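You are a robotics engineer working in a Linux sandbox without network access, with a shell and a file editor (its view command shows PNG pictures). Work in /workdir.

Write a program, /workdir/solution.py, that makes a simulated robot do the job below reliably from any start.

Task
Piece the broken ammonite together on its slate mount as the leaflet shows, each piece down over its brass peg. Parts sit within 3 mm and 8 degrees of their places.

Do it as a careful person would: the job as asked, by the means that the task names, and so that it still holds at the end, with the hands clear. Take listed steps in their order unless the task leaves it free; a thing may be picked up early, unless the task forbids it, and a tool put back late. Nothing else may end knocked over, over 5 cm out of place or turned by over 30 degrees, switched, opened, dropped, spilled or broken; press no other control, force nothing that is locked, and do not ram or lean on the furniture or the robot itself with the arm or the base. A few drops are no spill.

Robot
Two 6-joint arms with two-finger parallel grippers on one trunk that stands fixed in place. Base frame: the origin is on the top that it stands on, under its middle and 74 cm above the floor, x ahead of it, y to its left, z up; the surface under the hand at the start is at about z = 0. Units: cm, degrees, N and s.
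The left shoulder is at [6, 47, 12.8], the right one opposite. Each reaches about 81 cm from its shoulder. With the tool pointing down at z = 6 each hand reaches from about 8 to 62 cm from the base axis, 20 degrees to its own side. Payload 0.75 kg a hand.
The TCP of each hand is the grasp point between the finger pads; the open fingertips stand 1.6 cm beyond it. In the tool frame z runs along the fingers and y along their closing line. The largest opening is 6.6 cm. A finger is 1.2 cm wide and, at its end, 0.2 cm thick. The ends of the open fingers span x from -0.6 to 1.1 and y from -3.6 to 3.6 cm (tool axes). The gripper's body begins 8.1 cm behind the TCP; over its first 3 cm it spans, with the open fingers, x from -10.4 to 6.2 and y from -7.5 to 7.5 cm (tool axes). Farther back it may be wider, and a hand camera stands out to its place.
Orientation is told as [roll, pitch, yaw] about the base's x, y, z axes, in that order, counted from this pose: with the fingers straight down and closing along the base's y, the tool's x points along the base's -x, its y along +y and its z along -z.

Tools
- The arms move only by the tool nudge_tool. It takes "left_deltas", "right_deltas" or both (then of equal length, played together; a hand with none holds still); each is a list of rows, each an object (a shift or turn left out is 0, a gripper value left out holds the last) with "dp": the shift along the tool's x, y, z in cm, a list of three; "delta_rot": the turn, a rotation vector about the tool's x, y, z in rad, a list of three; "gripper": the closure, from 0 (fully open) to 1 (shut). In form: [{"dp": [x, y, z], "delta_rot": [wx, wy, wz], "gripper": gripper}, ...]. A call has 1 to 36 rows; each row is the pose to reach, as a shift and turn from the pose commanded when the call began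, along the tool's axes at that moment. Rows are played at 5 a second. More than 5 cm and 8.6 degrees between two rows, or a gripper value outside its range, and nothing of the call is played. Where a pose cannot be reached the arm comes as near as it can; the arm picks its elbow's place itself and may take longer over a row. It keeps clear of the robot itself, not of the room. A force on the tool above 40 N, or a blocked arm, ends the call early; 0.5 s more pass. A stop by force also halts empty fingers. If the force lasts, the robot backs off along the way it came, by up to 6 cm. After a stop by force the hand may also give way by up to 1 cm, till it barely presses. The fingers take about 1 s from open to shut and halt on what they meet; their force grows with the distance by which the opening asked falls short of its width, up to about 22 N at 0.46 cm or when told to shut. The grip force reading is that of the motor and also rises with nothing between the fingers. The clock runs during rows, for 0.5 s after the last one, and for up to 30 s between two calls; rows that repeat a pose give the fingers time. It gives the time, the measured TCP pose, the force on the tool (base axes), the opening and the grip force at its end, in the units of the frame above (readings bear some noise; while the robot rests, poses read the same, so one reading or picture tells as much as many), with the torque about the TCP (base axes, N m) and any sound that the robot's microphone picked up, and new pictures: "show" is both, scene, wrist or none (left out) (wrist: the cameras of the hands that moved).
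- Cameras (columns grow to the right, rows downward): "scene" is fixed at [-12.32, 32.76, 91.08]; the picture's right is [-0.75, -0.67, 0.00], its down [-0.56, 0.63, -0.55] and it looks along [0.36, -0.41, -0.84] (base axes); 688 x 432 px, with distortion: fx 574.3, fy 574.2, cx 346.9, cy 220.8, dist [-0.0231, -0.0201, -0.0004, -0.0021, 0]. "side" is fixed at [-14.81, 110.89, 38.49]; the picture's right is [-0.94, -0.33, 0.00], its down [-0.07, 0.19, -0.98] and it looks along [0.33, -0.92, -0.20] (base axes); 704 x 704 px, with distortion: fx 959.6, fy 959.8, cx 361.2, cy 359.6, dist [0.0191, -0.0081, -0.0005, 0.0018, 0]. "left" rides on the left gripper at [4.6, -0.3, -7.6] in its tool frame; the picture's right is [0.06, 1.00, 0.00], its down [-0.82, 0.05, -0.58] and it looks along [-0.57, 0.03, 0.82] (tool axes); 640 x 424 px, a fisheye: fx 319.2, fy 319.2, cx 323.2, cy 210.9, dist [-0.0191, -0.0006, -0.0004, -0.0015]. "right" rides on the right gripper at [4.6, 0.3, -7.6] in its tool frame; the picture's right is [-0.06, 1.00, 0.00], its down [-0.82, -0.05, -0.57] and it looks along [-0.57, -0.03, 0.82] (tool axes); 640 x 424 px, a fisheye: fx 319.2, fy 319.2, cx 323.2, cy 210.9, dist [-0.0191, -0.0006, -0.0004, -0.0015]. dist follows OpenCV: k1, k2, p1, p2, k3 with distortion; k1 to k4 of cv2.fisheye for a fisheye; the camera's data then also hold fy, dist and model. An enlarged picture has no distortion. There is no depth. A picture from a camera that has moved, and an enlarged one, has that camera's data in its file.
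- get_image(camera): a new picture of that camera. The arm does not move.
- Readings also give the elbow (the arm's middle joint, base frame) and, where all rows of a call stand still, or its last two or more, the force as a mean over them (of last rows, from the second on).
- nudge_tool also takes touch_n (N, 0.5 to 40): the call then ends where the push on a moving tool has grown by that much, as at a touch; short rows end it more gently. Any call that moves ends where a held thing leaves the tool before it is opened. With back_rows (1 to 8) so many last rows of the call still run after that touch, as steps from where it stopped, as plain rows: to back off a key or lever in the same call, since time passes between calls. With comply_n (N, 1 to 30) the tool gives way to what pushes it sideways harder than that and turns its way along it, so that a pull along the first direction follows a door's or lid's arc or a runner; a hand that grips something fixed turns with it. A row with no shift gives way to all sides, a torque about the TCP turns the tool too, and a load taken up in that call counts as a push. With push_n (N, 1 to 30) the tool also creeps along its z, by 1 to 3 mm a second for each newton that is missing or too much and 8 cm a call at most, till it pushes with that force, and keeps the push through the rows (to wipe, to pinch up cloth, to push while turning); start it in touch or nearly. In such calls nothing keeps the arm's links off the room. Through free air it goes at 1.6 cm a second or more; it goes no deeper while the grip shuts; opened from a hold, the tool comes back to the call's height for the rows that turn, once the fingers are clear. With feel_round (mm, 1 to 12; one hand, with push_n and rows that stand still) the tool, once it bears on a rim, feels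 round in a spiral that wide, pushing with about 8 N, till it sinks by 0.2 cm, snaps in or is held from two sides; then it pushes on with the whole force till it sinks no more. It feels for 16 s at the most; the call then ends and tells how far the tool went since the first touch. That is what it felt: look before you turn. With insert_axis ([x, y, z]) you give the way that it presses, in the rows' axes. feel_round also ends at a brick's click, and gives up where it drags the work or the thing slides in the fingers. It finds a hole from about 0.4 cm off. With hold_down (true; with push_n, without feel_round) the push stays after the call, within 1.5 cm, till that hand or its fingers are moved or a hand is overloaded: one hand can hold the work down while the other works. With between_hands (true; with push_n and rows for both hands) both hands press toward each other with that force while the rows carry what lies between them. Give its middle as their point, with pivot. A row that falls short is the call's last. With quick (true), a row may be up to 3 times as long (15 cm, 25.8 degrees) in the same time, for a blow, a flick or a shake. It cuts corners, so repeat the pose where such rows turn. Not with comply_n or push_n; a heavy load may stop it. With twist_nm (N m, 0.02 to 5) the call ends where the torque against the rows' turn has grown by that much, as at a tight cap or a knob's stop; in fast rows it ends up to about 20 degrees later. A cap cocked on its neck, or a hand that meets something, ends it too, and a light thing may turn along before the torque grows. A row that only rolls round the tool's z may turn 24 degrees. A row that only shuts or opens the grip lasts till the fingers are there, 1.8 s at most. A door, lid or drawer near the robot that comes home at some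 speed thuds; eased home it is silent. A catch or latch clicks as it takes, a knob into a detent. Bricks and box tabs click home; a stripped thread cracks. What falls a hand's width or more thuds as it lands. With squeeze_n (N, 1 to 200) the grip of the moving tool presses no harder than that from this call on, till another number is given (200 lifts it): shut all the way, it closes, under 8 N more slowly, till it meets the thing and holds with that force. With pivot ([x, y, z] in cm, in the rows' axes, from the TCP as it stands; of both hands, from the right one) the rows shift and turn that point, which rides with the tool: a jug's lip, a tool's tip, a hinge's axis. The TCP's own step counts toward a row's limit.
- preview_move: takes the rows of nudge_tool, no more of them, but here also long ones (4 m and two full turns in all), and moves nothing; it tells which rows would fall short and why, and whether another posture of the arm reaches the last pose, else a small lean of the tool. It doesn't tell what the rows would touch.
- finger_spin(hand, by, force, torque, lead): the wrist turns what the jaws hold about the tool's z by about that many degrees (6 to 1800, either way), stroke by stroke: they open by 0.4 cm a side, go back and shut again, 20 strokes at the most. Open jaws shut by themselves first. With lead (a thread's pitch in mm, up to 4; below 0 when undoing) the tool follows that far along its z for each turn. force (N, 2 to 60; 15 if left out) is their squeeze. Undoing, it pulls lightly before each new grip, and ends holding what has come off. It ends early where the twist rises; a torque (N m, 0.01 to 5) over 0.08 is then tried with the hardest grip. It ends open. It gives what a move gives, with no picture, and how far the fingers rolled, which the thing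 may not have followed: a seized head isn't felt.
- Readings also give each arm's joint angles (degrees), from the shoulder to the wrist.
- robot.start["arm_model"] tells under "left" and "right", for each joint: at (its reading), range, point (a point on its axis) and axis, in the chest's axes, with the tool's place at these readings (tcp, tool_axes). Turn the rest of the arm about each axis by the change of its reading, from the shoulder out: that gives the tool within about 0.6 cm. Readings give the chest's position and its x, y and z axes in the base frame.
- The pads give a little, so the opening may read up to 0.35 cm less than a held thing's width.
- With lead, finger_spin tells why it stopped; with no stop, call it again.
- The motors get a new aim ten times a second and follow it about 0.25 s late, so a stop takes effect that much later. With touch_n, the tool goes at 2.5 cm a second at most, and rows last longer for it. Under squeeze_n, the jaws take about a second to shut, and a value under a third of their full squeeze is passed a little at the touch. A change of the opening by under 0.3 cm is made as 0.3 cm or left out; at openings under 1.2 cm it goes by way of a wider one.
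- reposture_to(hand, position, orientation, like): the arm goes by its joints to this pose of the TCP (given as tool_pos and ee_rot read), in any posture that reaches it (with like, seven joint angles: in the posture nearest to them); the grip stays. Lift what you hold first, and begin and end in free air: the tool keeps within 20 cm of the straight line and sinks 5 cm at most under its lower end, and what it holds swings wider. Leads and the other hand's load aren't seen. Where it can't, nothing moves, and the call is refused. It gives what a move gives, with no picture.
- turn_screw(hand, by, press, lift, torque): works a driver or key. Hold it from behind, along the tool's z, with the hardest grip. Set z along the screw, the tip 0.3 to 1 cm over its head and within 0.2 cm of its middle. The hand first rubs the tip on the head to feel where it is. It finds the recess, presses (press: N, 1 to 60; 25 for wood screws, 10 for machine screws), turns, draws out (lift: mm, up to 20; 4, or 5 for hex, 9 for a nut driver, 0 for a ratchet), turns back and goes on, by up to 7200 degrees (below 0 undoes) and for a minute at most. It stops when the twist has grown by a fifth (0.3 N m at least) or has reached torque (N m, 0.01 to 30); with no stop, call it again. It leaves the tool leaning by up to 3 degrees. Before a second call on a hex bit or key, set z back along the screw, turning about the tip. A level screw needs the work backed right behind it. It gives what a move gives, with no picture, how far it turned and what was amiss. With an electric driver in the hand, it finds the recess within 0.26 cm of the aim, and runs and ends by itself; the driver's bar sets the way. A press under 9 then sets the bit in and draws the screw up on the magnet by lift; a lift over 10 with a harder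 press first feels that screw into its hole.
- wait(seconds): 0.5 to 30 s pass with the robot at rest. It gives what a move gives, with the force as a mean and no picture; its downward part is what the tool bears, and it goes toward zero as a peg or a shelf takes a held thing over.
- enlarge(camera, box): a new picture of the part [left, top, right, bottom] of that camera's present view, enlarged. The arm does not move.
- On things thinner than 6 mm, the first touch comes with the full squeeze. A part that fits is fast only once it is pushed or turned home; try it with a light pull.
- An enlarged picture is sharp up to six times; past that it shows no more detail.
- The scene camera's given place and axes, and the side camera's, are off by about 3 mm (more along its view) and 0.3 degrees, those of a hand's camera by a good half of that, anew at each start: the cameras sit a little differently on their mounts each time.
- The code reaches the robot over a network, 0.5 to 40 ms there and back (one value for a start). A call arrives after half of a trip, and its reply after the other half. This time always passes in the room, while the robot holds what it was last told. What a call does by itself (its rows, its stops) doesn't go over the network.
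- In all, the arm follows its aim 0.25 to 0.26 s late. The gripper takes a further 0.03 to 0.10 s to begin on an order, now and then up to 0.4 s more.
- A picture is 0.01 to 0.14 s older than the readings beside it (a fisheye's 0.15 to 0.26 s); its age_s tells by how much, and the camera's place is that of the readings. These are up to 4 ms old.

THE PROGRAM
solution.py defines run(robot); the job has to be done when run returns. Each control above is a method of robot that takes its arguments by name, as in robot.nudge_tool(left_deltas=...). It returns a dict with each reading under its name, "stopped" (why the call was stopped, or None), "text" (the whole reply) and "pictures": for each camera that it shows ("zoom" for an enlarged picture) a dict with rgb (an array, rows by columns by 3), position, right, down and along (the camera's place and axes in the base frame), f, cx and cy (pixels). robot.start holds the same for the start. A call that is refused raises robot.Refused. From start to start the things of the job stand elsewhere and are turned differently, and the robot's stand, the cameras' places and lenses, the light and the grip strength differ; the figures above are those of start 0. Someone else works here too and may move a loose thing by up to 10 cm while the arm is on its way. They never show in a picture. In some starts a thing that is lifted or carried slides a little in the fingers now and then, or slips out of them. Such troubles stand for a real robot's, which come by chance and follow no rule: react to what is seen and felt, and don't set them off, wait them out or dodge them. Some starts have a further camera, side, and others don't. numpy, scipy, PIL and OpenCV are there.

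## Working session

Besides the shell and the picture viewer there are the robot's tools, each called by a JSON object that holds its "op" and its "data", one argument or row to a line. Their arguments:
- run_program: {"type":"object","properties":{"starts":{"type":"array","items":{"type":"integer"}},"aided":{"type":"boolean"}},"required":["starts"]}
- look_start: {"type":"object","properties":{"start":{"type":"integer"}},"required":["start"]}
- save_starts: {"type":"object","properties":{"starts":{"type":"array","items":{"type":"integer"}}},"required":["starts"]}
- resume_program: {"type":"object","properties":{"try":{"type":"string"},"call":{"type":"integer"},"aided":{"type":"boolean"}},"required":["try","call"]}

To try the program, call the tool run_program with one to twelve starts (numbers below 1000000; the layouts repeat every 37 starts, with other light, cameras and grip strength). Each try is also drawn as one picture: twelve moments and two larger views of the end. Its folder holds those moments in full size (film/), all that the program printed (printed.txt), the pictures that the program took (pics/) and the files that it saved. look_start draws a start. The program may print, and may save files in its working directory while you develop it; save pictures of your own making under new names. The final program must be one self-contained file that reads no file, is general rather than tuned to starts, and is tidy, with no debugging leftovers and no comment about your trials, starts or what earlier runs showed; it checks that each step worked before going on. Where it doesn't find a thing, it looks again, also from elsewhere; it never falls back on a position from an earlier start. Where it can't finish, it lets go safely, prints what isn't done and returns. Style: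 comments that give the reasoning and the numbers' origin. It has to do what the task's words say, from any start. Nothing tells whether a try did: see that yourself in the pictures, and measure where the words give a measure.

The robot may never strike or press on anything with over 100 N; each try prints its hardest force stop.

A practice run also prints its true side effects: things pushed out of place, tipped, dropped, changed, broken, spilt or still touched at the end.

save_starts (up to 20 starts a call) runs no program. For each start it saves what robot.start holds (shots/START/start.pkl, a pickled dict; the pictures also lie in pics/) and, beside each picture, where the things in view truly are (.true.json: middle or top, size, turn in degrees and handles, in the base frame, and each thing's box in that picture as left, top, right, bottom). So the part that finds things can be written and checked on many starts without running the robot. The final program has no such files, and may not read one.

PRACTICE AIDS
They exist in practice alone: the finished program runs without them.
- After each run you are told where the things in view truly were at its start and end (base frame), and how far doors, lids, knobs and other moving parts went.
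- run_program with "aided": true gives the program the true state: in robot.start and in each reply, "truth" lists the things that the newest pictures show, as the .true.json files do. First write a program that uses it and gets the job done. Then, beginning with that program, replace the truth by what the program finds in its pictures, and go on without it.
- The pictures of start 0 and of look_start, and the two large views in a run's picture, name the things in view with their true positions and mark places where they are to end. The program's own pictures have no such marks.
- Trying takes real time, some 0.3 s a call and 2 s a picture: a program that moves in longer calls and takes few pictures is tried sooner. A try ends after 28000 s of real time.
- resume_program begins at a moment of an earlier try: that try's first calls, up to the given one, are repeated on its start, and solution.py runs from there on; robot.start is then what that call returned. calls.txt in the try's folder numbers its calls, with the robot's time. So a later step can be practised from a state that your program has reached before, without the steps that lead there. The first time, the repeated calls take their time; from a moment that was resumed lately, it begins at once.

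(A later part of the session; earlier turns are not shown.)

```bash
cd /workdir; cat src/a_model.py src/c_arm.py
```

```text
"""Piece the broken ammonite together on its slate mount, smallest piece first (as the leaflet says).

A socket finds its peg only from about 2 mm off, while the arms' readings are wrong by millimetres
and degrees.  So the white outlines on the mount serve as a calibration target for both arms, and
each piece is steered by the hand's camera, which sees the held piece and the outlines at once.

Units are cm and radians.  Poses are 4 x 4 matrices, in the base frame unless named otherwise.
"""
import collections
import copy
import itertools
import math
import operator

import cv2
import numpy as np
from scipy.ndimage import gaussian_filter1d
from scipy.optimize import least_squares
from scipy.spatial import cKDTree
from scipy.spatial.transform import Rotation

DEG = math.pi / 180
FIRST = operator.itemgetter(0)


# --------------------------------------------------------------------------------------- poses

def shift(x=0.0, y=0.0, z=0.0):
    pose = np.eye(4)
    pose[:3, 3] = x, y, z
    return pose


def turn(x=0.0, y=0.0, z=0.0):
    """The pose of a rotation vector."""
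    pose = np.eye(4)
    pose[:3, :3] = cv2.Rodrigues(np.array([x, y, z], float))[0]
    return pose


def from_twist(twist):
    return shift(*twist[:3]) @ turn(*twist[3:6])


def to_twist(pose):
    return np.r_[pose[:3, 3], Rotation.from_matrix(pose[:3, :3]).as_rotvec()]


def inv(pose):
    return np.linalg.inv(pose)


def apply(pose, points):
    return points @ pose[:3, :3].T + pose[:3, 3]


def level_pose(x, y, z, yaw):
    return shift(x, y, z) @ turn(z=yaw)


def yaw_of(pose):
    return math.atan2(pose[1, 0], pose[0, 0])


def tilt_of(pose):
    return math.acos(np.clip(pose[2, 2], -1, 1))


def angle_between(one, other):
    return math.acos(np.clip((np.sum(one[:3, :3] * other[:3, :3]) - 1) / 2, -1, 1))


def norm(vectors):
    return np.linalg.norm(vectors, axis=-1)


def perpendicular(vectors):
    return np.c_[-vectors[:, 1], vectors[:, 0]] / (norm(vectors)[:, None] + 1e-12)


# ------------------------------------------------------------------------- shapes of the things
# All figures were measured in enlarged pictures.  The mount's frame lies in the middle of the
# slate's top, x along its long side, with the brass label at -x, -y.  The shell is a logarithmic
# spiral; its angle is counted from the break at the fixed core, and a break comes every 52 degrees.

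SLATE_HALF, SLATE_TOP, BOARD_TOP = np.array([13.5, 12.0]), 1.6, 0.8
LABEL_CORNER = np.array([-7.1, -9.8])     # the one toward the slate's middle
PEG_HEIGHT = 0.75
PIECES, SECTOR, CORE_START = 9, 52 * DEG, -490 * DEG
POLE = level_pose(-1.54, 1.47, 0, -134 * DEG)
BREAK_GAP = 0.55 * DEG  # each broken face stands back this far from the break's middle


def whorl(angle):
    """Radius of the shell's centre line (it grows 2.1 times a turn) and half the shell's width."""
    radius = 4.0 * 2.1 ** (angle / (2 * math.pi))
    return radius, 0.18 * radius + 0.3


def polar(angle, radius, z=0.0):
    """Points in the mount's frame from the spiral's coordinates."""
    x, y, z = np.broadcast_arrays(radius * np.cos(angle), radius * np.sin(angle), z)
    return apply(POLE, np.stack([x, y, z], -1))


def shell(start, end, count):
    """Rings of surface points: a ribbed superellipse, cut flat where it rests on the slate."""
    power, middle = 3.2, 0.85
    angle = np.linspace(start + BREAK_GAP, end - BREAK_GAP, count)[:, None]
    radius, half = whorl(angle)
    phase = 2 * math.pi * angle / SECTOR    # a piece has seven ribs and swells toward its middle
    rib = 0.997 + 0.044 * np.cos(7 * phase) - 0.02 * np.cos(phase + 0.33)
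    sunk = middle / rib
    below = np.arctan2(sunk, (1 - sunk ** power) ** (1 / power))
    around = -below + (math.pi + 2 * below) * np.linspace(0, 1, 31)
    reach = rib * (abs(np.cos(around)) ** power + abs(np.sin(around)) ** power) ** (-1 / power)
    return polar(angle, radius + half * reach * np.cos(around),
                 half * (middle + reach * np.sin(around)))


def seat_pose(k):
    """A piece's own frame on the mount: at its socket's mouth, x to its thick end, y inward."""
    angle = (k + 0.5) * SECTOR
    return POLE @ turn(z=angle) @ shift(whorl(angle)[0]) @ turn(z=90 * DEG)


def outline_samples():
    """Points on the white outlines, with the lines' directions and widths (breaks are double)."""
    points, ahead, widths = [], [], []
    for k in range(PIECES):
        angle = (k + np.linspace(0.1, 0.9, 10 + k)) * SECTOR
        for side in (-1, 1):
            for store, at in ((points, angle), (ahead, angle + 1e-3)):
                radius, half = whorl(at)
                store.append(polar(at, radius + side * half))
            widths += [0.08] * len(angle)
    for k in range(PIECES + 1):
        radius, half = whorl(k * SECTOR)
        single = (k == 0) - (k == PIECES)
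        angle = k * SECTOR + single * BREAK_GAP
        radii = radius + half * np.linspace(-0.75, 0.75, 7 + k)
        points.append(polar(angle, radii))
        ahead.append(polar(angle, radii + 0.01))
        widths += [0.08 if single else 0.08 + 2 * BREAK_GAP * radius] * len(radii)
    along = np.vstack(ahead) - np.vstack(points)
    return np.vstack(points), along / norm(along)[:, None], np.array(widths)


def box(low, high):
    """A box as two rings of corners."""
    return np.array(list(itertools.product(*zip(low, high))), float).reshape(2, 4, 3)


SEAT = [seat_pose(k) for k in range(PIECES)]
SHAPE = [apply(inv(SEAT[k]), shell(k * SECTOR, (k + 1) * SECTOR, 57)) for k in range(PIECES)]
ROUGH = [rings[[0, 10, 22, 34, 46, 56], ::3] for rings in SHAPE]
HALF_WIDTH = [whorl((k + 0.5) * SECTOR)[1] for k in range(PIECES)]
MIDDLE = [shift(z=0.85 * half) for half in HALF_WIDTH]
HEIGHT = [rings[..., 2].max() for rings in SHAPE]
CORE = shell(CORE_START, 0, 60)[:, ::3]
PEGS = [apply(seat, box([-0.62, -0.22, 0], [0.62, 0.22, PEG_HEIGHT])) for seat in SEAT]
LINE_POINTS, LINE_ALONG, LINE_WIDTH = outline_samples()
# The ways a piece may lie: as it should or, after a fall, rolled over, propped up or on an end.
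UPRIGHT = [np.eye(4)]
TUMBLED = [turn(y=pitch * DEG) @ turn(x=roll * DEG) for pitch in (0, -25, 25)
           for roll in range(0, 360, 30)]
TUMBLED += [turn(y=end * 90 * DEG) @ turn(z=-end * SECTOR / 2) for end in (-1, 1)]

# A finger as rings in the tool frame, its pad in the plane y = 0 (traced in the hand's pictures).
FINGER = np.array([[[x0, 0, z], [x1, 0, z], [x1, thick, z], [x0, thick, z]] for z, x0, x1, thick in
                   [(1.65, -0.2, 0.8, 0.2), (-2.9, -1.0, 1.6, 2.1), (-4.2, -1.0, 2.4, 3.5),
                    (-8.0, -0.3, 1.0, 3.7)]])


def fingers(opening):
    return [(FINGER + [0, opening / 2, 0]) * [1, side, 1] for side in (1, -1)]



# ---------------------------------------------------------------------------------------- arms

DOWN = np.diag([-1.0, 1.0, -1.0, 1.0])      # the tool's axes when its orientation reads zero
FULL_OPENING, FINGERTIP = 6.6, 1.6
# A joint comes to rest short of its command: by the first row when its angle falls, by the second
# when it rises (measured with slow ramps; the shoulder's share is for a reach of 50 cm).
JOINT_LAG = np.array([[-0.17, -2.7, -0.75, -0.15, -0.25, -0.25],
                      [0.17, -0.3, -0.1, 0.15, 0.25, 0.25]]) * DEG
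# Likely size of an arm's unknowns: six joint zeros, the sag of three joints, the place of the arm
# (it also takes up the other arm's error in heading) and the place of the camera on the hand.
UNKNOWNS = np.r_[spread_of(1.5 * DEG, 4), np.full(3, 0.5 * DEG), spread_of([1.5, 1.5, 0.1], 0.1),
                 spread_of(0.17, 0.2)]


class Setback(Exception):
    """One step went wrong; the piece is to be tried afresh."""


class Arm:
    """One arm, moved in true poses: it allows for its calibrated errors and for joint friction."""

    def __init__(self, robot, side):
        self.robot, self.side = robot, side
        model = robot.start["arm_model"][side]
        corners = np.array([model["point"][i] for i in (1, 3, 5)] + [model["tcp"]])
        self.shoulder = corners[0] + robot.start["chest position"]
        self.links = norm(np.diff(corners, axis=0))
        self.errors = np.zeros(len(UNKNOWNS))
        self.lag, self.extra_lag, self.rising = JOINT_LAG.copy(), np.zeros(6), np.ones(6, int)
        self.read(robot.start)
        self.command = self.forward(self.joints)
        self.camera_mount = inv(self.command) @ View(robot.start["pictures"][side]).pose

    def forward(self, joints):
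        """The tool's pose; all angles are zero when the arm points straight up."""
        heading, shoulder, elbow, twist, bend, roll = joints
        return (shift(*self.shoulder) @ turn(z=heading) @ turn(y=shoulder) @ shift(z=self.links[0])
                @ turn(y=elbow) @ shift(z=self.links[1]) @ turn(z=twist) @ turn(y=bend)
                @ turn(z=roll) @ shift(z=self.links[2]))

    def inverse(self, pose):
        """Joint angles with the elbow up.  Out of reach, the elbow's angle is zero."""
        upper, fore, hand = self.links
        x, y, z = pose[:3, 3] - hand * pose[:3, 2] - self.shoulder
        cosine = (x * x + y * y + z * z - upper ** 2 - fore ** 2) / (2 * upper * fore)
        heading, elbow = math.atan2(y, x), math.acos(max(-1, min(1, cosine)))
        shoulder = (math.atan2(math.hypot(x, y), z)
                    - math.atan2(fore * math.sin(elbow), upper + fore * math.cos(elbow)))
        wrist = turn(y=-shoulder - elbow) @ turn(z=-heading) @ pose
        return np.array([heading, shoulder, elbow, math.atan2(wrist[1, 2], wrist[0, 2]),
                         tilt_of(wrist), math.atan2(wrist[2, 1], -wrist[2, 0])])

    @staticmethod
    def bias(joints, errors):
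        """True minus read angles: wrong zeros, and a sag that grows with each joint's lever."""
        upper, fore, hand = np.sin(np.cumsum(joints[[1, 2, 4]]))
        return errors[:6] + [0, errors[6] * (upper + fore) / 2, errors[7] * fore, 0,
                             errors[8] * hand, 0]

    def true_pose(self, joints, errors):
        return from_twist(errors[9:15]) @ self.forward(joints + self.bias(joints, errors))

    def camera_pose(self, joints, errors):
        return self.true_pose(joints, errors) @ self.camera_mount @ from_twist(errors[15:])

    def joints_for(self, pose):
        """The readings at which the tool truly has this pose."""
        true = self.inverse(inv(from_twist(self.errors[9:15])) @ pose)
        return true - self.bias(true - self.errors[:6], self.errors)

    @property
    def pose(self):
        return self.true_pose(self.joints, self.errors)

    def reaches(self, pose):
        """Within the joints' ranges by a safe margin, and with the elbow still well bent."""
        _, shoulder, elbow, twist, bend, roll = self.joints_for(pose) / DEG
        return (shoulder < 76 and 22 < elbow < 155 and abs(twist) < 80 and 20 < bend < 120
                and abs(roll) < 165)

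    def read(self, reply):
        pose = shift(*reply[self.side + "_tool_pos"])
        pose[:3, :3] = Rotation.from_euler("xyz", reply[self.side + "_ee_rot"], True).as_matrix()
        self.joints = self.inverse(pose @ DOWN)
        self.opening = reply[self.side + "_grip_width"]

    def reposture(self, pose):
        """Go to a pose by the robot's own planning.  Afterwards the command is known exactly."""
        self.command = self.forward(self.joints_for(pose))
        angles = Rotation.from_matrix((self.command @ DOWN)[:3, :3]).as_euler("xyz", True)
        self.read(self.robot.reposture_to(hand=self.side, position=self.command[:3, 3].tolist(),
                                          orientation=angles.tolist()))

    def play(self, commands, **row_options):
        """Send commanded poses as rows, 36 to a call."""
        for first in range(0, len(commands), 36):
            batch = commands[first:first + 36]
            twists = [to_twist(inv(self.command) @ pose) for pose in batch]
            rows = [dict(dp=t[:3].tolist(), delta_rot=t[3:].tolist(), **row_options) for t in twists]
            reply = self.robot.nudge_tool(**{self.side + "_deltas": rows})
            self.read(reply)
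            self.command = batch[-1]
            if reply["stopped"]:
                self.command = self.forward(self.joints)
                raise Setback(f"the {self.side} arm was stopped: {reply['stopped']}")

    def line(self, start, end, stride, angle=8.4 * DEG):
        """Poses along a straight line.  They turn about the vertical, so that a held piece stays
        level, and that way round which keeps the last joint within its range."""
        change = self.inverse(end) - self.inverse(start)
        swing = change[0] - change[5]
        for _ in range(3):
            swing += to_twist(end @ inv(turn(z=swing) @ start))[5]
        lean = to_twist(inv(turn(z=swing) @ start) @ end)[3:]
        way = end[:3, 3] - start[:3, 3]
        count = math.ceil(max(norm(way) / stride, (abs(swing) + norm(lean)) / angle, 1))
        poses = []
        for part in np.arange(1, count + 1) / count:
            poses.append(turn(z=part * swing) @ start @ turn(*part * lean))
            poses[-1][:3, 3] = start[:3, 3] + part * way
        return poses

    def drawn_in(self, pose):
        """The pose, brought as much nearer to the shoulder as keeps the elbow from straightening."""
        wrist = pose[:3, 3] - self.links[2] * pose[:3, 2] - self.shoulder
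        excess = max(0.0, norm(wrist) - 0.985 * self.links[:2].sum())
        return shift(*-excess * wrist[:2] / norm(wrist[:2])) @ pose

    def lag_scale(self, joints):
        return np.array([1, norm((self.forward(joints)[:3, 3] - self.shoulder)[:2]) / 50, 1, 1, 1, 1])

    def aim(self, joints):
        """The command that brings the joints to these angles, going their present ways."""
        lag = self.lag[self.rising, range(6)] + self.extra_lag
        return self.forward(joints + lag * self.lag_scale(joints))

    def move(self, *goals, stride=3.5, free=True):
        """Go straight from goal to goal.  In `free` air, the lag seen at the end is learned."""
        commands, joints = [self.command], self.joints
        run_up = np.zeros(6)
        for start, end in zip((self.pose,) + goals, goals):
            for pose in self.line(start, end, stride, 8 * DEG):
                step = self.joints_for(pose) - joints
                reversing = (abs(step) > 0.03 * DEG) & ((step > 0) != self.rising)
                if reversing.any():     # take up their friction first, so that all start together
                    self.rising = self.rising ^ reversing
                    commands += self.line(commands[-1], self.aim(joints), 4.5)
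                joints, run_up = joints + step, run_up * ~reversing + abs(step)
                commands += self.line(commands[-1], self.aim(joints), 4.8)
        self.play(commands[1:] + commands[-1:] * 2)
        if free:
            way = self.rising, range(6)
            seen = (self.inverse(self.command) - self.joints) / self.lag_scale(joints)
            seen = np.clip(seen, JOINT_LAG[way] - 2 * DEG, JOINT_LAG[way] + 2 * DEG)
            self.lag[way] += 0.3 * (seen - self.lag[way]) * (run_up > DEG)
            self.extra_lag = seen - self.lag[way]

    def trim(self, point, error):
        """Shift a point near the tool sideways by a small error.  The wrist alone does it: with
        its short lever it sticks and slips in steps a third as long as the arm's."""
        local = apply(inv(self.pose), point)
        nudges = 1e-4 * np.eye(6)[3:5]
        slopes = [apply(self.true_pose(self.joints + nudge, self.errors), local) - point
                  for nudge in nudges]
        amounts = np.linalg.solve(np.array(slopes)[:, :2].T, error[:2])
        self.move(self.true_pose(self.joints + amounts @ nudges, self.errors))

    def grip(self, opening):
        self.play([self.command] * 3, gripper=float(np.clip(1 - opening / FULL_OPENING, 0, 1)))

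    def look(self):
        """A view from the hand's camera, with the fingers masked out."""
        view = View(self.robot.get_image(camera=self.side)["pictures"][self.side])
        view.pose = self.camera_pose(self.joints, self.errors)
        view.hide([apply(self.pose, rings) for rings in fingers(self.opening)], 6)
        return view

    def calibrate(self, sightings, mount, mount_spread):
        """Fit the arm's errors and the mount's place to sightings (joints, camera pose, MountFit).

        Gives the mount's pose and the worst sighting's misfit in standard deviations.
        """
        floor = np.diag(spread_of(0.03, 0.08) ** 2)     # what this model of the arm leaves over
        weights = [inv(np.linalg.cholesky(inv(fit.information + np.eye(6)) + floor))
                   for _, _, fit in sightings]

        def misfits(values):
            placed = mount @ level_pose(values[0], values[1], 0, values[2])
            parts = [values / np.r_[mount_spread, mount_spread, mount_spread / 20, UNKNOWNS]]
            for weight, (joints, camera, fit) in zip(weights, sightings):
                change = camera @ inv(self.camera_pose(joints, values[3:])) @ placed @ inv(fit.pose)
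                parts.append(weight @ to_twist(inv(fit.anchor) @ change @ fit.anchor))
            return np.concatenate(parts)

        result = least_squares(misfits, np.r_[0, 0, 0, self.errors], method="lm", ftol=1e-4)
        self.errors = result.x[3:]
        worst = norm(result.fun[len(result.x):].reshape(-1, 6)).max()
        return mount @ level_pose(result.x[0], result.x[1], 0, result.x[2]), worst
```

```bash
cd /workdir; cat src/b_vision.py
```

```text
# -------------------------------------------------------------------------------------- seeing

class View:
    """A picture with its camera.  `clear` marks the pixels that nothing known is covering."""

    def __init__(self, picture):
        self.rgb = picture["rgb"].astype(np.float32)
        self.focal = np.array([picture["f"], picture.get("fy", picture["f"])])
        self.centre = np.array([picture["cx"], picture["cy"]])
        self.model, self.dist = picture.get("model"), picture.get("dist")
        axes = np.array([picture["right"], picture["down"], picture["along"]]).T
        self.pose = shift(*picture["position"]) @ turn(*Rotation.from_matrix(axes).as_rotvec())
        self.clear = np.zeros(self.rgb.shape[:2], bool)
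        self.clear[4:-4, 4:-4] = True
        if self.model == "fisheye":     # its corners are black
            rows, columns = np.indices(self.clear.shape)
            radius = np.hypot(columns - self.centre[0], rows - self.centre[1])
            self.clear &= radius < 0.52 * self.clear.shape[1]
        # `warm` is 1 on shell, brass and wood and -1 on slate, felt and the table.  It goes by the
        # red that a pixel has beyond a grey one; the divide lies midway between the values measured
        # on shell and on felt.  What is burnt out has lost its colour, but is more likely shell.
        red, green, blue = cv2.split(cv2.GaussianBlur(self.rgb, (0, 0), 0.8))
        brightness = (red + green + blue) / 3 + 10
        grey = blue + brightness * np.percentile(((red - blue) / brightness)[self.clear], 15)
        warm = 2.5 * ((red - grey) / np.interp(brightness, [10, 120, 230], [12, 40, 44]) - 1)
        burnt = np.interp(red / np.percentile(red[self.clear], 99.9), [0.9, 0.97], [0, 1])
        warm = np.maximum(warm, burnt * (1.2 + np.maximum(red - grey, 0) / 40) - 1)
        self.warm = np.minimum(warm, 1).astype(np.float32)

    def project(self, points):
        x, y, z = np.moveaxis((points - self.pose[:3, 3]) @ self.pose[:3, :3], -1, 0)
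        if self.model == "fisheye":
            off_axis = np.hypot(x, y) + 1e-9
            angle = np.minimum(np.arctan2(off_axis, z), 1.55)   # the polynomial folds back beyond
            scale = angle * np.polyval(np.r_[self.dist[::-1], 1], angle ** 2) / off_axis
        else:
            scale = 1 / np.maximum(z, 0.1)
        x, y = x * scale, y * scale
        if self.model == "radial":
            k1, k2, p1, p2, k3 = self.dist
            r2 = np.minimum(x * x + y * y, 1.5)
            gain = 1 + r2 * (k1 + r2 * (k2 + r2 * k3))
            x, y = (x * gain + 2 * p1 * x * y + p2 * (r2 + 2 * x * x),
                    y * gain + 2 * p2 * x * y + p1 * (r2 + 2 * y * y))
        return np.stack([x, y], -1) * self.focal + self.centre

    def cover(self, bodies, margin=0):
        """The pixels that bodies (each given as rings) cover, widened by a margin in pixels."""
        mask = np.zeros(self.clear.shape, np.uint8)
        for rings in bodies:
            fill_rings(mask, self.project(rings))
        return cv2.dilate(mask, disc(margin)) > 0

    def hide(self, bodies, margin):
        self.clear = self.clear & ~self.cover(bodies, margin)


def disc(radius):
    return cv2.getStructuringElement(cv2.MORPH_ELLIPSE, (2 * radius + 1, 2 * radius + 1))


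def fill_rings(mask, pixels):
    fixed = np.round(np.clip(pixels, -5000, 5000) * 16).astype(np.int32)
    for i in range(len(fixed) - 1):
        cv2.fillConvexPoly(mask, cv2.convexHull(fixed[i:i + 2].reshape(-1, 2)), 1, cv2.LINE_8, 4)


def sample(image, pixels, method=cv2.INTER_LINEAR):
    pixels = pixels.astype(np.float32)
    return cv2.remap(image, pixels[..., 0], pixels[..., 1], method, borderMode=cv2.BORDER_REPLICATE)


def inside(mask, pixels):
    column, row = np.moveaxis(np.round(pixels).astype(int), -1, 0)
    within = (column >= 0) & (row >= 0) & (column < mask.shape[1]) & (row < mask.shape[0])
    return within & mask[row * within, column * within]


def best_peaks(response, offsets, window):
    """Place and strength of the best peak in each row; near peaks count for more than far ones."""
    left, middle, right = response[:, :-2], response[:, 1:-1], response[:, 2:]
    offsets = np.broadcast_to(offsets, response.shape)
    nearness = np.exp(-(offsets[:, 1:-1] / window) ** 2) * (abs(offsets[:, 1:-1]) <= window)
    merit = np.where((middle >= left) & (middle > right), middle * nearness, 0)
    at = np.arange(len(merit)), merit.argmax(1)
    between = 0.5 * (left[at] - right[at]) / np.minimum(left[at] - 2 * middle[at] + right[at], -1e-9)
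    place = offsets[:, 1:-1][at] + np.clip(between, -1, 1) * (offsets[:, 1] - offsets[:, 0])
    return place, np.where(merit[at] > 0, middle[at], 0)


def pixel_slopes(view, pose, points, normals):
    """How far the points move along their normals (pixels) for a small twist of their pose."""
    here = view.project(apply(pose, points))
    moved = np.array([apply(pose @ from_twist(step), points) for step in 1e-4 * np.eye(6)])
    return ((view.project(moved) - here) * normals).sum(-1).T / 1e-4


def robust_step(slopes, misses, scale, drift, spread):
    """The twist that best removes the misses, with the information that the misses hold.

    Misses beyond `scale` pixels lose their weight.  `drift` is the twist from the expected pose
    to the present one, `spread` the standard deviation of each of its six parts.
    """
    step, prior = np.zeros(6), np.diag(np.asarray(spread, float) ** -2)
    for _ in range(4):
        weights = 1 / (scale ** 2 + (misses - slopes @ step) ** 2)
        information = slopes.T @ (slopes * weights[:, None])
        step = np.linalg.solve(information + prior, slopes.T @ (weights * misses) - prior @ drift)
    return step, information


def spread_of(cm, degrees):
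    return np.r_[np.broadcast_to(cm, 3), np.broadcast_to(degrees, 3) * DEG]


def mount_bodies(mount, seated, pegs=True):
    """All that stands on the slate: the core, the seated pieces and the bare pegs."""
    bodies = [CORE] + [apply(SEAT[k], ROUGH[k]) for k in seated] + (PEGS if pegs else [])
    return [apply(mount, rings) for rings in bodies]


class MountFit:
    """The mount's pose, fitted to the white outlines in one view.

    The pose may differ from the guess by about `spread`, taken about the point `anchor`.
    """

    def __init__(self, view, guess, seated, anchor, spread, windows=(8, 5, 3, 2)):
        self.anchor = shift(*anchor)
        local = inv(self.anchor) @ guess
        points, ahead = apply(local, LINE_POINTS), apply(local, LINE_POINTS + 0.01 * LINE_ALONG)
        whiteness = view.rgb.min(2)
        pose, self.hits, self.share, self.information = self.anchor, 0, 0.0, np.zeros((6, 6))
        for window in windows:
            free = view.clear & ~view.cover(mount_bodies(pose @ local, seated), 3)
            pixels = view.project(apply(pose, points))
            seen = inside(free, pixels)
            self.expected = int(seen.sum())
            if self.expected < 5:
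                self.hits, self.share = 0, 0.0
                break
            pixels = pixels[seen]
            along = view.project(apply(pose, ahead[seen])) - pixels
            normals = perpendicular(along)
            # Profiles across the lines are sampled at a quarter of each line's width.
            stride = np.maximum(0.5, 25 * norm(along) * LINE_WIDTH[seen])
            offsets = stride[:, None] * np.arange(-2 * window - 8, 2 * window + 9)
            profiles = sample(whiteness, pixels[:, None] + offsets[..., None] * normals[:, None])
            ridges = gaussian_filter1d(profiles, 1.6, 1) - gaussian_filter1d(profiles, 3.6, 1)
            misses, strength = best_peaks(ridges, offsets, window)
            warm = sample(view.warm, (pixels + misses[:, None] * normals)[None])[0]
            found = (strength > 3) & (warm < 0.6)
            slopes = pixel_slopes(view, pose, points[seen][found], normals[found])
            step, self.information = robust_step(slopes, misses[found], window / 5,
                                                 to_twist(inv(self.anchor) @ pose), spread)
            pose = pose @ from_twist(step)
            self.hits = int((abs(misses[found] - slopes @ step) < 0.8).sum())
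            self.share = self.hits / self.expected
        self.pose = pose @ local
        self.good = self.hits >= 20 and self.share > 0.75


def find_mount(view, seated, spread):
    """Search a whole view for the outlines, at every turn.  Gives a good MountFit or None."""
    cell, corner, half = 0.25, np.array([-5.0, -55.0]), 56
    grid = np.stack(np.meshgrid(np.arange(300), np.arange(440)), -1) * cell + corner
    pixels = view.project(np.dstack([grid, np.full(grid.shape[:2], SLATE_TOP)]))
    thin = cv2.morphologyEx(view.rgb.min(2), cv2.MORPH_TOPHAT, disc(4))
    warm = view.warm > 0.6
    lines = np.clip(thin / 40 - 0.3, 0, 1) * (cv2.dilate(warm.astype(np.uint8), disc(1)) == 0)
    clear = inside(view.clear, pixels)
    lines = sample(cv2.GaussianBlur(lines, (0, 0), 1), pixels) * clear
    lines = cv2.GaussianBlur(lines, (0, 0), 1.2) - cv2.GaussianBlur(lines, (0, 0), 4)
    warm = sample(warm.astype(np.float32), pixels) * clear
    # The warm core has to stand inside the outlines; that rules out the leaflet's many lines.
    near_core = cv2.blur(warm, (45, 45))[half:-half, half:-half] > 0.05
    free = cKDTree(np.vstack([b.reshape(-1, 3) for b in mount_bodies(np.eye(4), seated)]))
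    bare = LINE_POINTS[free.query(LINE_POINTS)[0] > 0.9] if seated else LINE_POINTS
    candidates = []
    for yaw in np.arange(0, 360, 5) * DEG:
        pattern = np.zeros((2 * half + 1, 2 * half + 1), np.float32)
        columns, rows = np.round(apply(turn(z=yaw), bare)[:, :2].T / cell + half).astype(int)
        pattern[rows, columns] = 1
        match = cv2.matchTemplate(lines, pattern, cv2.TM_CCORR) * near_core
        _, score, _, place = cv2.minMaxLoc(match)
        candidates.append((score, yaw, *((np.array(place) + half) * cell + corner)))
    fits = [MountFit(view, level_pose(x, y, SLATE_TOP, yaw), seated, (x, y, SLATE_TOP), spread,
                     (12, 12, 8, 8, 5, 3, 2)) for _, yaw, x, y in sorted(candidates)[-14:]]
    return max((fit for fit in fits if fit.good), key=lambda fit: fit.hits * fit.share, default=None)


def contour_samples(view, k, pose):
    """Where a piece's edges should show: pixels, outward normals, points on the piece, and
    which of them lie on its silhouette (the others are the rims of its broken faces)."""
    rings = SHAPE[k]
    pixels = view.project(apply(pose, rings))
    origin = pixels.min((0, 1)) - 2
    size = (pixels.max((0, 1)) + 2 - origin).max()
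    zoom = min(5, 700 / size)
    mask = np.zeros((int(size * zoom) + 2,) * 2, np.uint8)
    fill_rings(mask, (pixels - origin) * zoom)
    border = max(cv2.findContours(mask, cv2.RETR_EXTERNAL, cv2.CHAIN_APPROX_NONE)[0], key=len)
    border, stride = border[:, 0].astype(float), max(1, int(2.5 * zoom))
    normals = perpendicular(gaussian_filter1d(border, 4, 0, order=1, mode="wrap")[::stride])
    edge = gaussian_filter1d(border, 2, 0, mode="wrap")[::stride] / zoom + origin
    points = rings.reshape(-1, 3)[cKDTree(pixels.reshape(-1, 2)).query(edge)[1]]
    silhouette, outer = cKDTree(edge), len(edge)
    eye = apply(inv(pose), view.pose[:3, 3])
    for end, outward in ((0, -1), (-1, 1)):
        facing = outward * np.cross(rings[end, -1] - rings[end, 0], [0, 0, 1])
        if facing @ (eye - rings[end, 0]) > 0:
            apart = silhouette.query(pixels[end, 1:-1])[0] > 5
            edge = np.r_[edge, pixels[end, 1:-1][apart]]
            normals = np.r_[normals, perpendicular(pixels[end, 2:] - pixels[end, :-2])[apart]]
            points = np.r_[points, rings[end, 1:-1][apart]]
    seen = inside(view.clear, edge)
    return edge[seen], normals[seen], points[seen], (np.arange(len(edge)) < outer)[seen]


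def edge_misses(view, edge, normals, outer, window):
    """How far along its normal each edge really lies, and whether one was found."""
    offsets = np.arange(-window - 3, window + 3.01, 0.5)
    across = edge[:, None] + offsets[:, None] * normals[:, None]
    if window > 3:      # from afar only the end of the warm colour is safe; ribs would mislead
        cooling = -gaussian_filter1d(sample(view.warm, across), 2, 1, order=1)
        misses, strength = best_peaks(cooling, offsets, window)
        return misses, outer & (strength > 0.1)
    slope = gaussian_filter1d(sample(view.rgb, across, cv2.INTER_CUBIC), 1.5, 1, order=1)
    contrast = np.sqrt((slope ** 2).mean(2) + 2 * (slope[..., 0] - slope[..., 2]) ** 2)
    misses, strength = best_peaks(contrast, offsets, window)
    return misses, strength > 2


def fit_piece(views, k, pose, spread, windows=(10, 7, 5, 3, 2, 2)):
    """Fit piece k to its edges in the views.  Gives its pose and the share of edges that match."""
    expected, share = pose, 0.0
    for window in windows:
        slopes, misses, count = [np.zeros((0, 6))], [np.zeros(0)], 0
        for view in views:
            edge, normals, points, outer = contour_samples(view, k, pose)
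            if len(edge):
                miss, found = edge_misses(view, edge, normals, outer, window)
                slopes.append(pixel_slopes(view, pose, points[found], normals[found]))
                misses.append(miss[found])
                count += len(edge)
        if count < 20:
            return pose, 0.0
        slopes, misses = np.vstack(slopes), np.concatenate(misses)
        step, _ = robust_step(slopes, misses, window / 3, to_twist(inv(expected) @ pose), spread)
        pose = pose @ from_twist(step)
        share = (abs(misses - slopes @ step) < 0.9).sum() / count
    return pose, share


def spot_pieces(view, kinds, attitudes, centre, extent):
    """Rough (k, pose) guesses for the warm shapes within `extent` of a point.

    The view is laid out on a level plane, and matched with the shadows that pieces of these kinds
    and attitudes would throw on it from the camera.
    """
    cell, plane, half = 0.2, 2.7, 42
    steps, eye = np.arange(-extent - half * cell, extent + half * cell, cell), view.pose[:3, 3]
    grid = np.stack(np.meshgrid(steps + centre[0], steps + centre[1]), -1)
    pixels = view.project(np.dstack([grid, np.full(grid.shape[:2], plane)]))
    clear = inside(view.clear, pixels)
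    warm = sample(view.warm, pixels) * clear
    # Burnt-out ribs are filled in; the boards' wooden rims, narrower than any piece, are wiped out.
    warm = np.where(warm > -0.5, cv2.morphologyEx(warm, cv2.MORPH_CLOSE, disc(3)), warm)
    warm = cv2.morphologyEx(warm, cv2.MORPH_OPEN, disc(3)) * clear
    shapes = (warm[half:-half, half:-half] > 0.5).astype(np.uint8)
    guesses = []
    for left, top, width, height, area in cv2.connectedComponentsWithStats(shapes)[2][1:]:
        if not 2.5 < area * cell ** 2 < 200:
            continue
        patch = warm[top:top + height + 2 * half, left:left + width + 2 * half]
        places = grid[top + half:top + half + height, left + half:left + half + width].reshape(-1, 2)
        middle = places.mean(0)
        trials = [(k, level_pose(*middle, plane, yaw * DEG) @ attitude @ inv(MIDDLE[k]))
                  for k in kinds for attitude in attitudes for yaw in range(0, 360, 12)]
        scores = []
        for k, pose in trials:
            rays = apply(pose, ROUGH[k]) - eye
            shadow = eye[:2] + rays[..., :2] * (plane - eye[2]) / rays[..., 2:]
            body = np.zeros((2 * half + 1, 2 * half + 1), np.uint8)
            fill_rings(body, (shadow - middle) / cell + half)
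            rim = cv2.dilate(body, disc(2)) - body
            pattern = (body / max(body.sum(), 1) - rim / max(rim.sum(), 1)).astype(np.float32)
            scores.append(cv2.matchTemplate(patch, pattern / 2, cv2.TM_CCORR).ravel())
        scores = np.array(scores)
        while scores.max() > 0.5:
            distance = norm(places - places[scores.max(0).argmax()])
            near, best = np.where(distance < 1.5, scores, 0), []
            for i in np.argsort(-near.max(1)):
                k, pose = trials[i]
                if near[i].max() < near.max() - 0.25 or len(best) == 16:
                    break
                if all(k != j or angle_between(pose, other) > 35 * DEG for j, other in best):
                    best.append((k, shift(*places[near[i].argmax()] - middle) @ pose))
            guesses += best
            scores[:, distance < 2.2] = 0
    return guesses


def merit_of(views, k, pose, share):
    """The share of matching edges, marked down by as much of the piece as is out of sight."""
    points = apply(pose, ROUGH[k])
    return share * (0.6 + 0.4 * np.mean([inside(v.clear, v.project(points)) for v in views]))


def locate(views, k, guesses):
    """The best (merit, pose) of piece k in all the views, from (view, pose) guesses."""
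    def fitted(views, pose, windows=(10, 7, 5, 3, 2, 2)):
        pose, share = fit_piece(views, k, pose, spread_of(1, 15), windows=windows)
        return merit_of(views, k, pose, share), pose

    def shaken(best):
        """A fit can catch on a rib or a shadow; fresh fits from close by shake it loose."""
        for jolt in np.random.default_rng(0).normal(size=(10, 6)) * spread_of(0.15, 8):
            if best[0] < 0.9:
                pose = best[1] @ MIDDLE[k] @ from_twist(jolt) @ inv(MIDDLE[k])
                best = max(best, fitted(views, pose, (7, 5, 3, 3, 2, 2)), key=FIRST)
        return best

    found = sorted((fitted([view], pose) for view, pose in guesses), key=FIRST)[-10:]
    found = sorted((fitted(views, pose) for _, pose in found), key=FIRST)[-3:]
    return max(map(shaken, found), key=FIRST, default=(0.0, None))
```

```bash
cd /workdir; cat src/d_plan.py
```

```text
# ------------------------------------------------------------------------------------ planning

CARRY_HEIGHT = 6.8      # of a carried piece's underside: 1.5 cm over the tallest thing in its way
SKEW = -math.atan(math.log(2.1) / (2 * math.pi))    # the centre line runs outward by this angle
PAD = shift(0.2, 0, 0.9)                            # the spot of the pads that is to bear
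TIPS = shift(0.3, 0, FINGERTIP)                     # the middle of the shut fingers' ends
ROLL_WAY = 2.0          # half widths that a piece goes when it rolls from one face to the next
# The gripper's body, from the robot's data sheet: the fingers' rail and, across it, the housing.
BODY = np.array([(x, y, -8.1) for x in np.linspace(-10.4, 6.2, 15)
                 for y in np.linspace(-7.5, 7.5, 13) if abs(x) < 4 or abs(y) < 4])

# The action is "seat", "shift" (to a place on the slate) or "roll" (over to a place beside it).
# The tool's pose is given in the piece's frame.
Step = collections.namedtuple("Step", "action arm tool opening place")
NO_WAY = math.inf, None


def tool_on_piece(k, along, side, flip, pitch):
    """The tool's pose in a piece's frame, coming at it from the top or another side.  It pinches
    the piece where that is widest, but with the fingertips at least 0.5 cm above the ground."""
    middle = inv(SEAT[k]) @ seat_pose(k + along) @ MIDDLE[k] @ turn(z=SKEW) @ turn(x=side)
    return (middle @ shift(z=max(1.2 - MIDDLE[k][2, 3], 0)) @ turn(z=flip) @ turn(y=pitch) @ DOWN
            @ inv(PAD))


def raised(pose, height=CARRY_HEIGHT):
    return shift(z=max(height - pose[2, 3], 0)) @ pose


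def overhang(tool):
    """How far out the foot of the leaflet has to be for the gripper's body to clear it.  The
    leaflet stands behind the work and leans back by 0.73 cm for each cm of height."""
    x, _, z = apply(tool, BODY).T
    return (x - 0.7 * z).max()


def far_edge(mount):
    return mount[0, 3] + abs(mount[0, :2]) @ SLATE_HALF


class Planner:
    """Chooses the next step that brings piece k nearer to its seat.

    Options are (cost, Step).  Costs are points: 1 is a little awkward, 7 means touching something.
    """

    def __init__(self, arms, mount, seated, loose, k, failed):
        self.arms, self.mount, self.k, self.lying, self.failed = arms, mount, k, loose[k], failed
        bodies = [apply(pose, SHAPE[j][::2]) for j, pose in loose.items() if j != k]
        bodies += [apply(mount @ SEAT[j], SHAPE[j][::2]) for j in seated] + mount_bodies(mount, ())
        points = np.vstack([rings.reshape(-1, 3) for rings in bodies])
        self.obstacles, self.footprints = cKDTree(points), cKDTree(points[:, :2])
        self.to_mount = inv(mount)
        # The turn about the piece's length from its top to the side that faces up.
        self.side = 90 * DEG * round(math.atan2(-self.lying[2, 1], self.lying[2, 2]) / (90 * DEG))

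    def clearance(self, points):
        """The distance from these points to the slate and to what stands about, up to 2 cm."""
        local = apply(self.to_mount, points)
        to_slate = np.maximum((abs(local[..., :2]) - SLATE_HALF).max(-1), local[..., 2] + 0.3)
        to_things = self.obstacles.query(points, distance_upper_bound=2)[0]
        return min(to_slate.min(), to_things.min(), 2)

    def room(self, *poses):
        """How much free and even ground there is around the piece in these poses."""
        outline = np.vstack([apply(pose, ROUGH[self.k][:, ::2].reshape(-1, 3)) for pose in poses])
        local = apply(self.to_mount, outline)[:, :2]
        within = (SLATE_HALF - abs(local)).min(1)
        to_step = -within.max()
        if within.mean() > 0:       # on the slate, fingers may be out beyond its edge or its label
            to_step = min(within.min(), (local - LABEL_CORNER).max(1).min()) + 1.3
        return min(self.footprints.query(outline[:, :2])[0].min(), to_step)

    def crowding(self, arm, piece, tool):
        """The cost of the gripper's body coming near things, the leaflet or the robot's trunk."""
        if not (arm.reaches(piece @ tool) and arm.reaches(raised(piece) @ tool)):
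            return math.inf
        body = apply(piece @ tool, BODY)
        clearance = min(self.clearance(body), body[:, 2].min() - BOARD_TOP)
        if clearance < 0.6:
            return math.inf
        open_table = max(far_edge(self.mount), apply(piece, ROUGH[self.k])[..., 0].max())
        stretch = 35 - arm.joints_for(piece @ tool)[2] / DEG
        return (4 * max(0, 1.8 - clearance) + max(0, overhang(piece @ tool) - open_table)
                + 2 * max(0, 7 - norm(body[:, :2]).min()) + 0.1 * max(0, stretch))

    def pinching(self, tool, opening):
        """The cost of the open fingers coming near other things, or near the piece itself."""
        wedges = np.array([np.linspace(rings[0], rings[1], 14) for rings in fingers(opening)])
        spare = opening - 2 * HALF_WIDTH[self.k]
        return 12 * max(0, 0.6 - self.clearance(apply(tool, wedges))) + 0.8 * (2.0 - spare)

    def repeating(self, step):
        """The cost of doing the same sort of thing as has just failed, or the very same."""
        alike = [other for other in self.failed if (other.opening > 0) == (step.opening > 0)]
        return sum(2 + 3 * (angle_between(other.tool, step.tool) < 20 * DEG
                            and norm(other.tool[:3, 3] - step.tool[:3, 3]) < 0.5) for other in alike)

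    def best_carry(self, action, source, target, thorough=True):
        """The best way of gripping the piece to carry it from one pose to another."""
        options = [NO_WAY]
        alongs, spares = ((0, -0.18, 0.18), (2.0, 1.3, 0.8)) if thorough else ((0,), (2.0,))
        slope = round(math.asin(source[2, 0]) / (16 * DEG)) * 8 * DEG    # half the piece's slope
        for along, flip, pitch in itertools.product(alongs, (0, math.pi), range(-24, 25, 8)):
            tool = tool_on_piece(self.k, along, self.side, flip, pitch * DEG + slope * math.cos(flip))
            for arm in self.arms:
                cost = 6 * abs(along) + (pitch / 18) ** 2 + self.crowding(arm, target, tool)
                if cost < math.inf:
                    cost += self.crowding(arm, source, tool)
                for spare in spares if cost < math.inf else ():
                    step = Step(action, arm, tool, 2 * HALF_WIDTH[self.k] + spare, target)
                    extra = self.pinching(source @ tool, step.opening) + self.repeating(step)
                    options.append((cost + extra, step))
        return min(options, key=FIRST)

    def resting_places(self):
        """Poses all over the slate in which the piece lies on the same side as now."""
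        attitude = turn(x=-self.side) @ turn(z=-SKEW) @ inv(MIDDLE[self.k])
        height = -apply(attitude, SHAPE[self.k])[..., 2].min()
        return [self.mount @ level_pose(x, y, height, yaw * DEG) @ attitude for x, y, yaw in
                itertools.product(range(-11, 12, 2), range(-10, 11, 2), range(0, 360, 30))]

    def rolls(self, pose):
        """The (room, place) of each roll that would help: toward its underside if the piece lies
        on a side or stands on an end, else to either side."""
        options = []
        for way in [-pose[:2, 2]] if abs(pose[2, 2]) < 0.7 else [pose[:2, 1], -pose[:2, 1]]:
            half_way = shift(*way / norm(way) * ROLL_WAY * HALF_WIDTH[self.k] / 2)
            place = half_way @ half_way @ pose
            options.append((self.room(half_way @ pose, place), place))
        return options

    def best_roll(self, pose):
        """The best way of setting the shut fingers on the piece's top, to draw it over."""
        room, place = max(self.rolls(pose), key=FIRST)
        surface, middle = apply(pose, SHAPE[self.k]), (pose @ MIDDLE[self.k])[:2, 3]
        top = (surface[..., 2] - 2 * np.maximum(0, norm(surface[..., :2] - middle) - 0.5)).max()
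        heading = math.atan2(*(place - pose)[1::-1, 3])
        options = [NO_WAY]
        for arm, quarter, pitch in itertools.product(self.arms, range(4), range(-24, 25, 12)):
            tool = (inv(pose) @ level_pose(*middle, top, heading + quarter * 90 * DEG)
                    @ turn(y=pitch * DEG) @ DOWN @ inv(TIPS))
            step = Step("roll", arm, tool, 0, place)
            options.append((self.crowding(arm, pose, tool) + self.crowding(arm, place, tool)
                            + 40 * np.clip(0.7 - room, 0, 0.7) + (pitch / 18) ** 2
                            + QUARTER(quarter) + 2 * self.repeating(step), step))
        return min(options, key=FIRST)

    def by_way_of_slate(self, best, places, onward_from):
        """The better of `best` and a shift to one of these (room, place), with the step after it."""
        detour = 4.0
        for room, place in sorted(places, key=FIRST, reverse=True):
            if room < 1.0 or detour > best[0]:
                break
            onward = detour + onward_from(place)[0]
            if onward < best[0] and self.best_carry("shift", self.lying, place, False)[1]:
                cost, step = self.best_carry("shift", self.lying, place)
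                best = min(best, (cost + onward, step), key=FIRST)
                detour += 0.1       # later places are tighter, and the search has to end
        return best

    def plan(self):
        """Each arm reaches only part of the mount.  So a piece may have to be laid on the slate
        first, to be taken from there by the other hand or with another grip.  A piece that has
        fallen over is rolled upright, on the slate if there is no room for that where it lies."""
        seat, afresh = self.mount @ SEAT[self.k], copy.copy(self)
        afresh.failed = []
        if self.side or tilt_of(self.lying) > 60 * DEG:
            places = [(min(self.room(place), max(self.rolls(place), key=FIRST)[0]), place)
                      for place in self.resting_places()]
            best = self.by_way_of_slate(self.best_roll(self.lying), places, afresh.best_roll)
        else:
            best = self.best_carry("seat", self.lying, seat)
            if best[0] > 5:
                best = self.by_way_of_slate(
                    best, [(self.room(place), place) for place in self.resting_places()],
                    lambda place: afresh.best_carry("seat", place, seat, False))
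            if len(self.failed) >= 2:   # it may be wedged against something; a roll sets it free
                cost, step = self.best_roll(self.lying)
                best = min(best, (cost + 10, step), key=FIRST)
        if best[0] == math.inf:
            raise Setback("no hand can take it from where it lies to its seat")
        return best[1]

QUARTER = lambda q: 1.0 * (q % 2 == 0)
```

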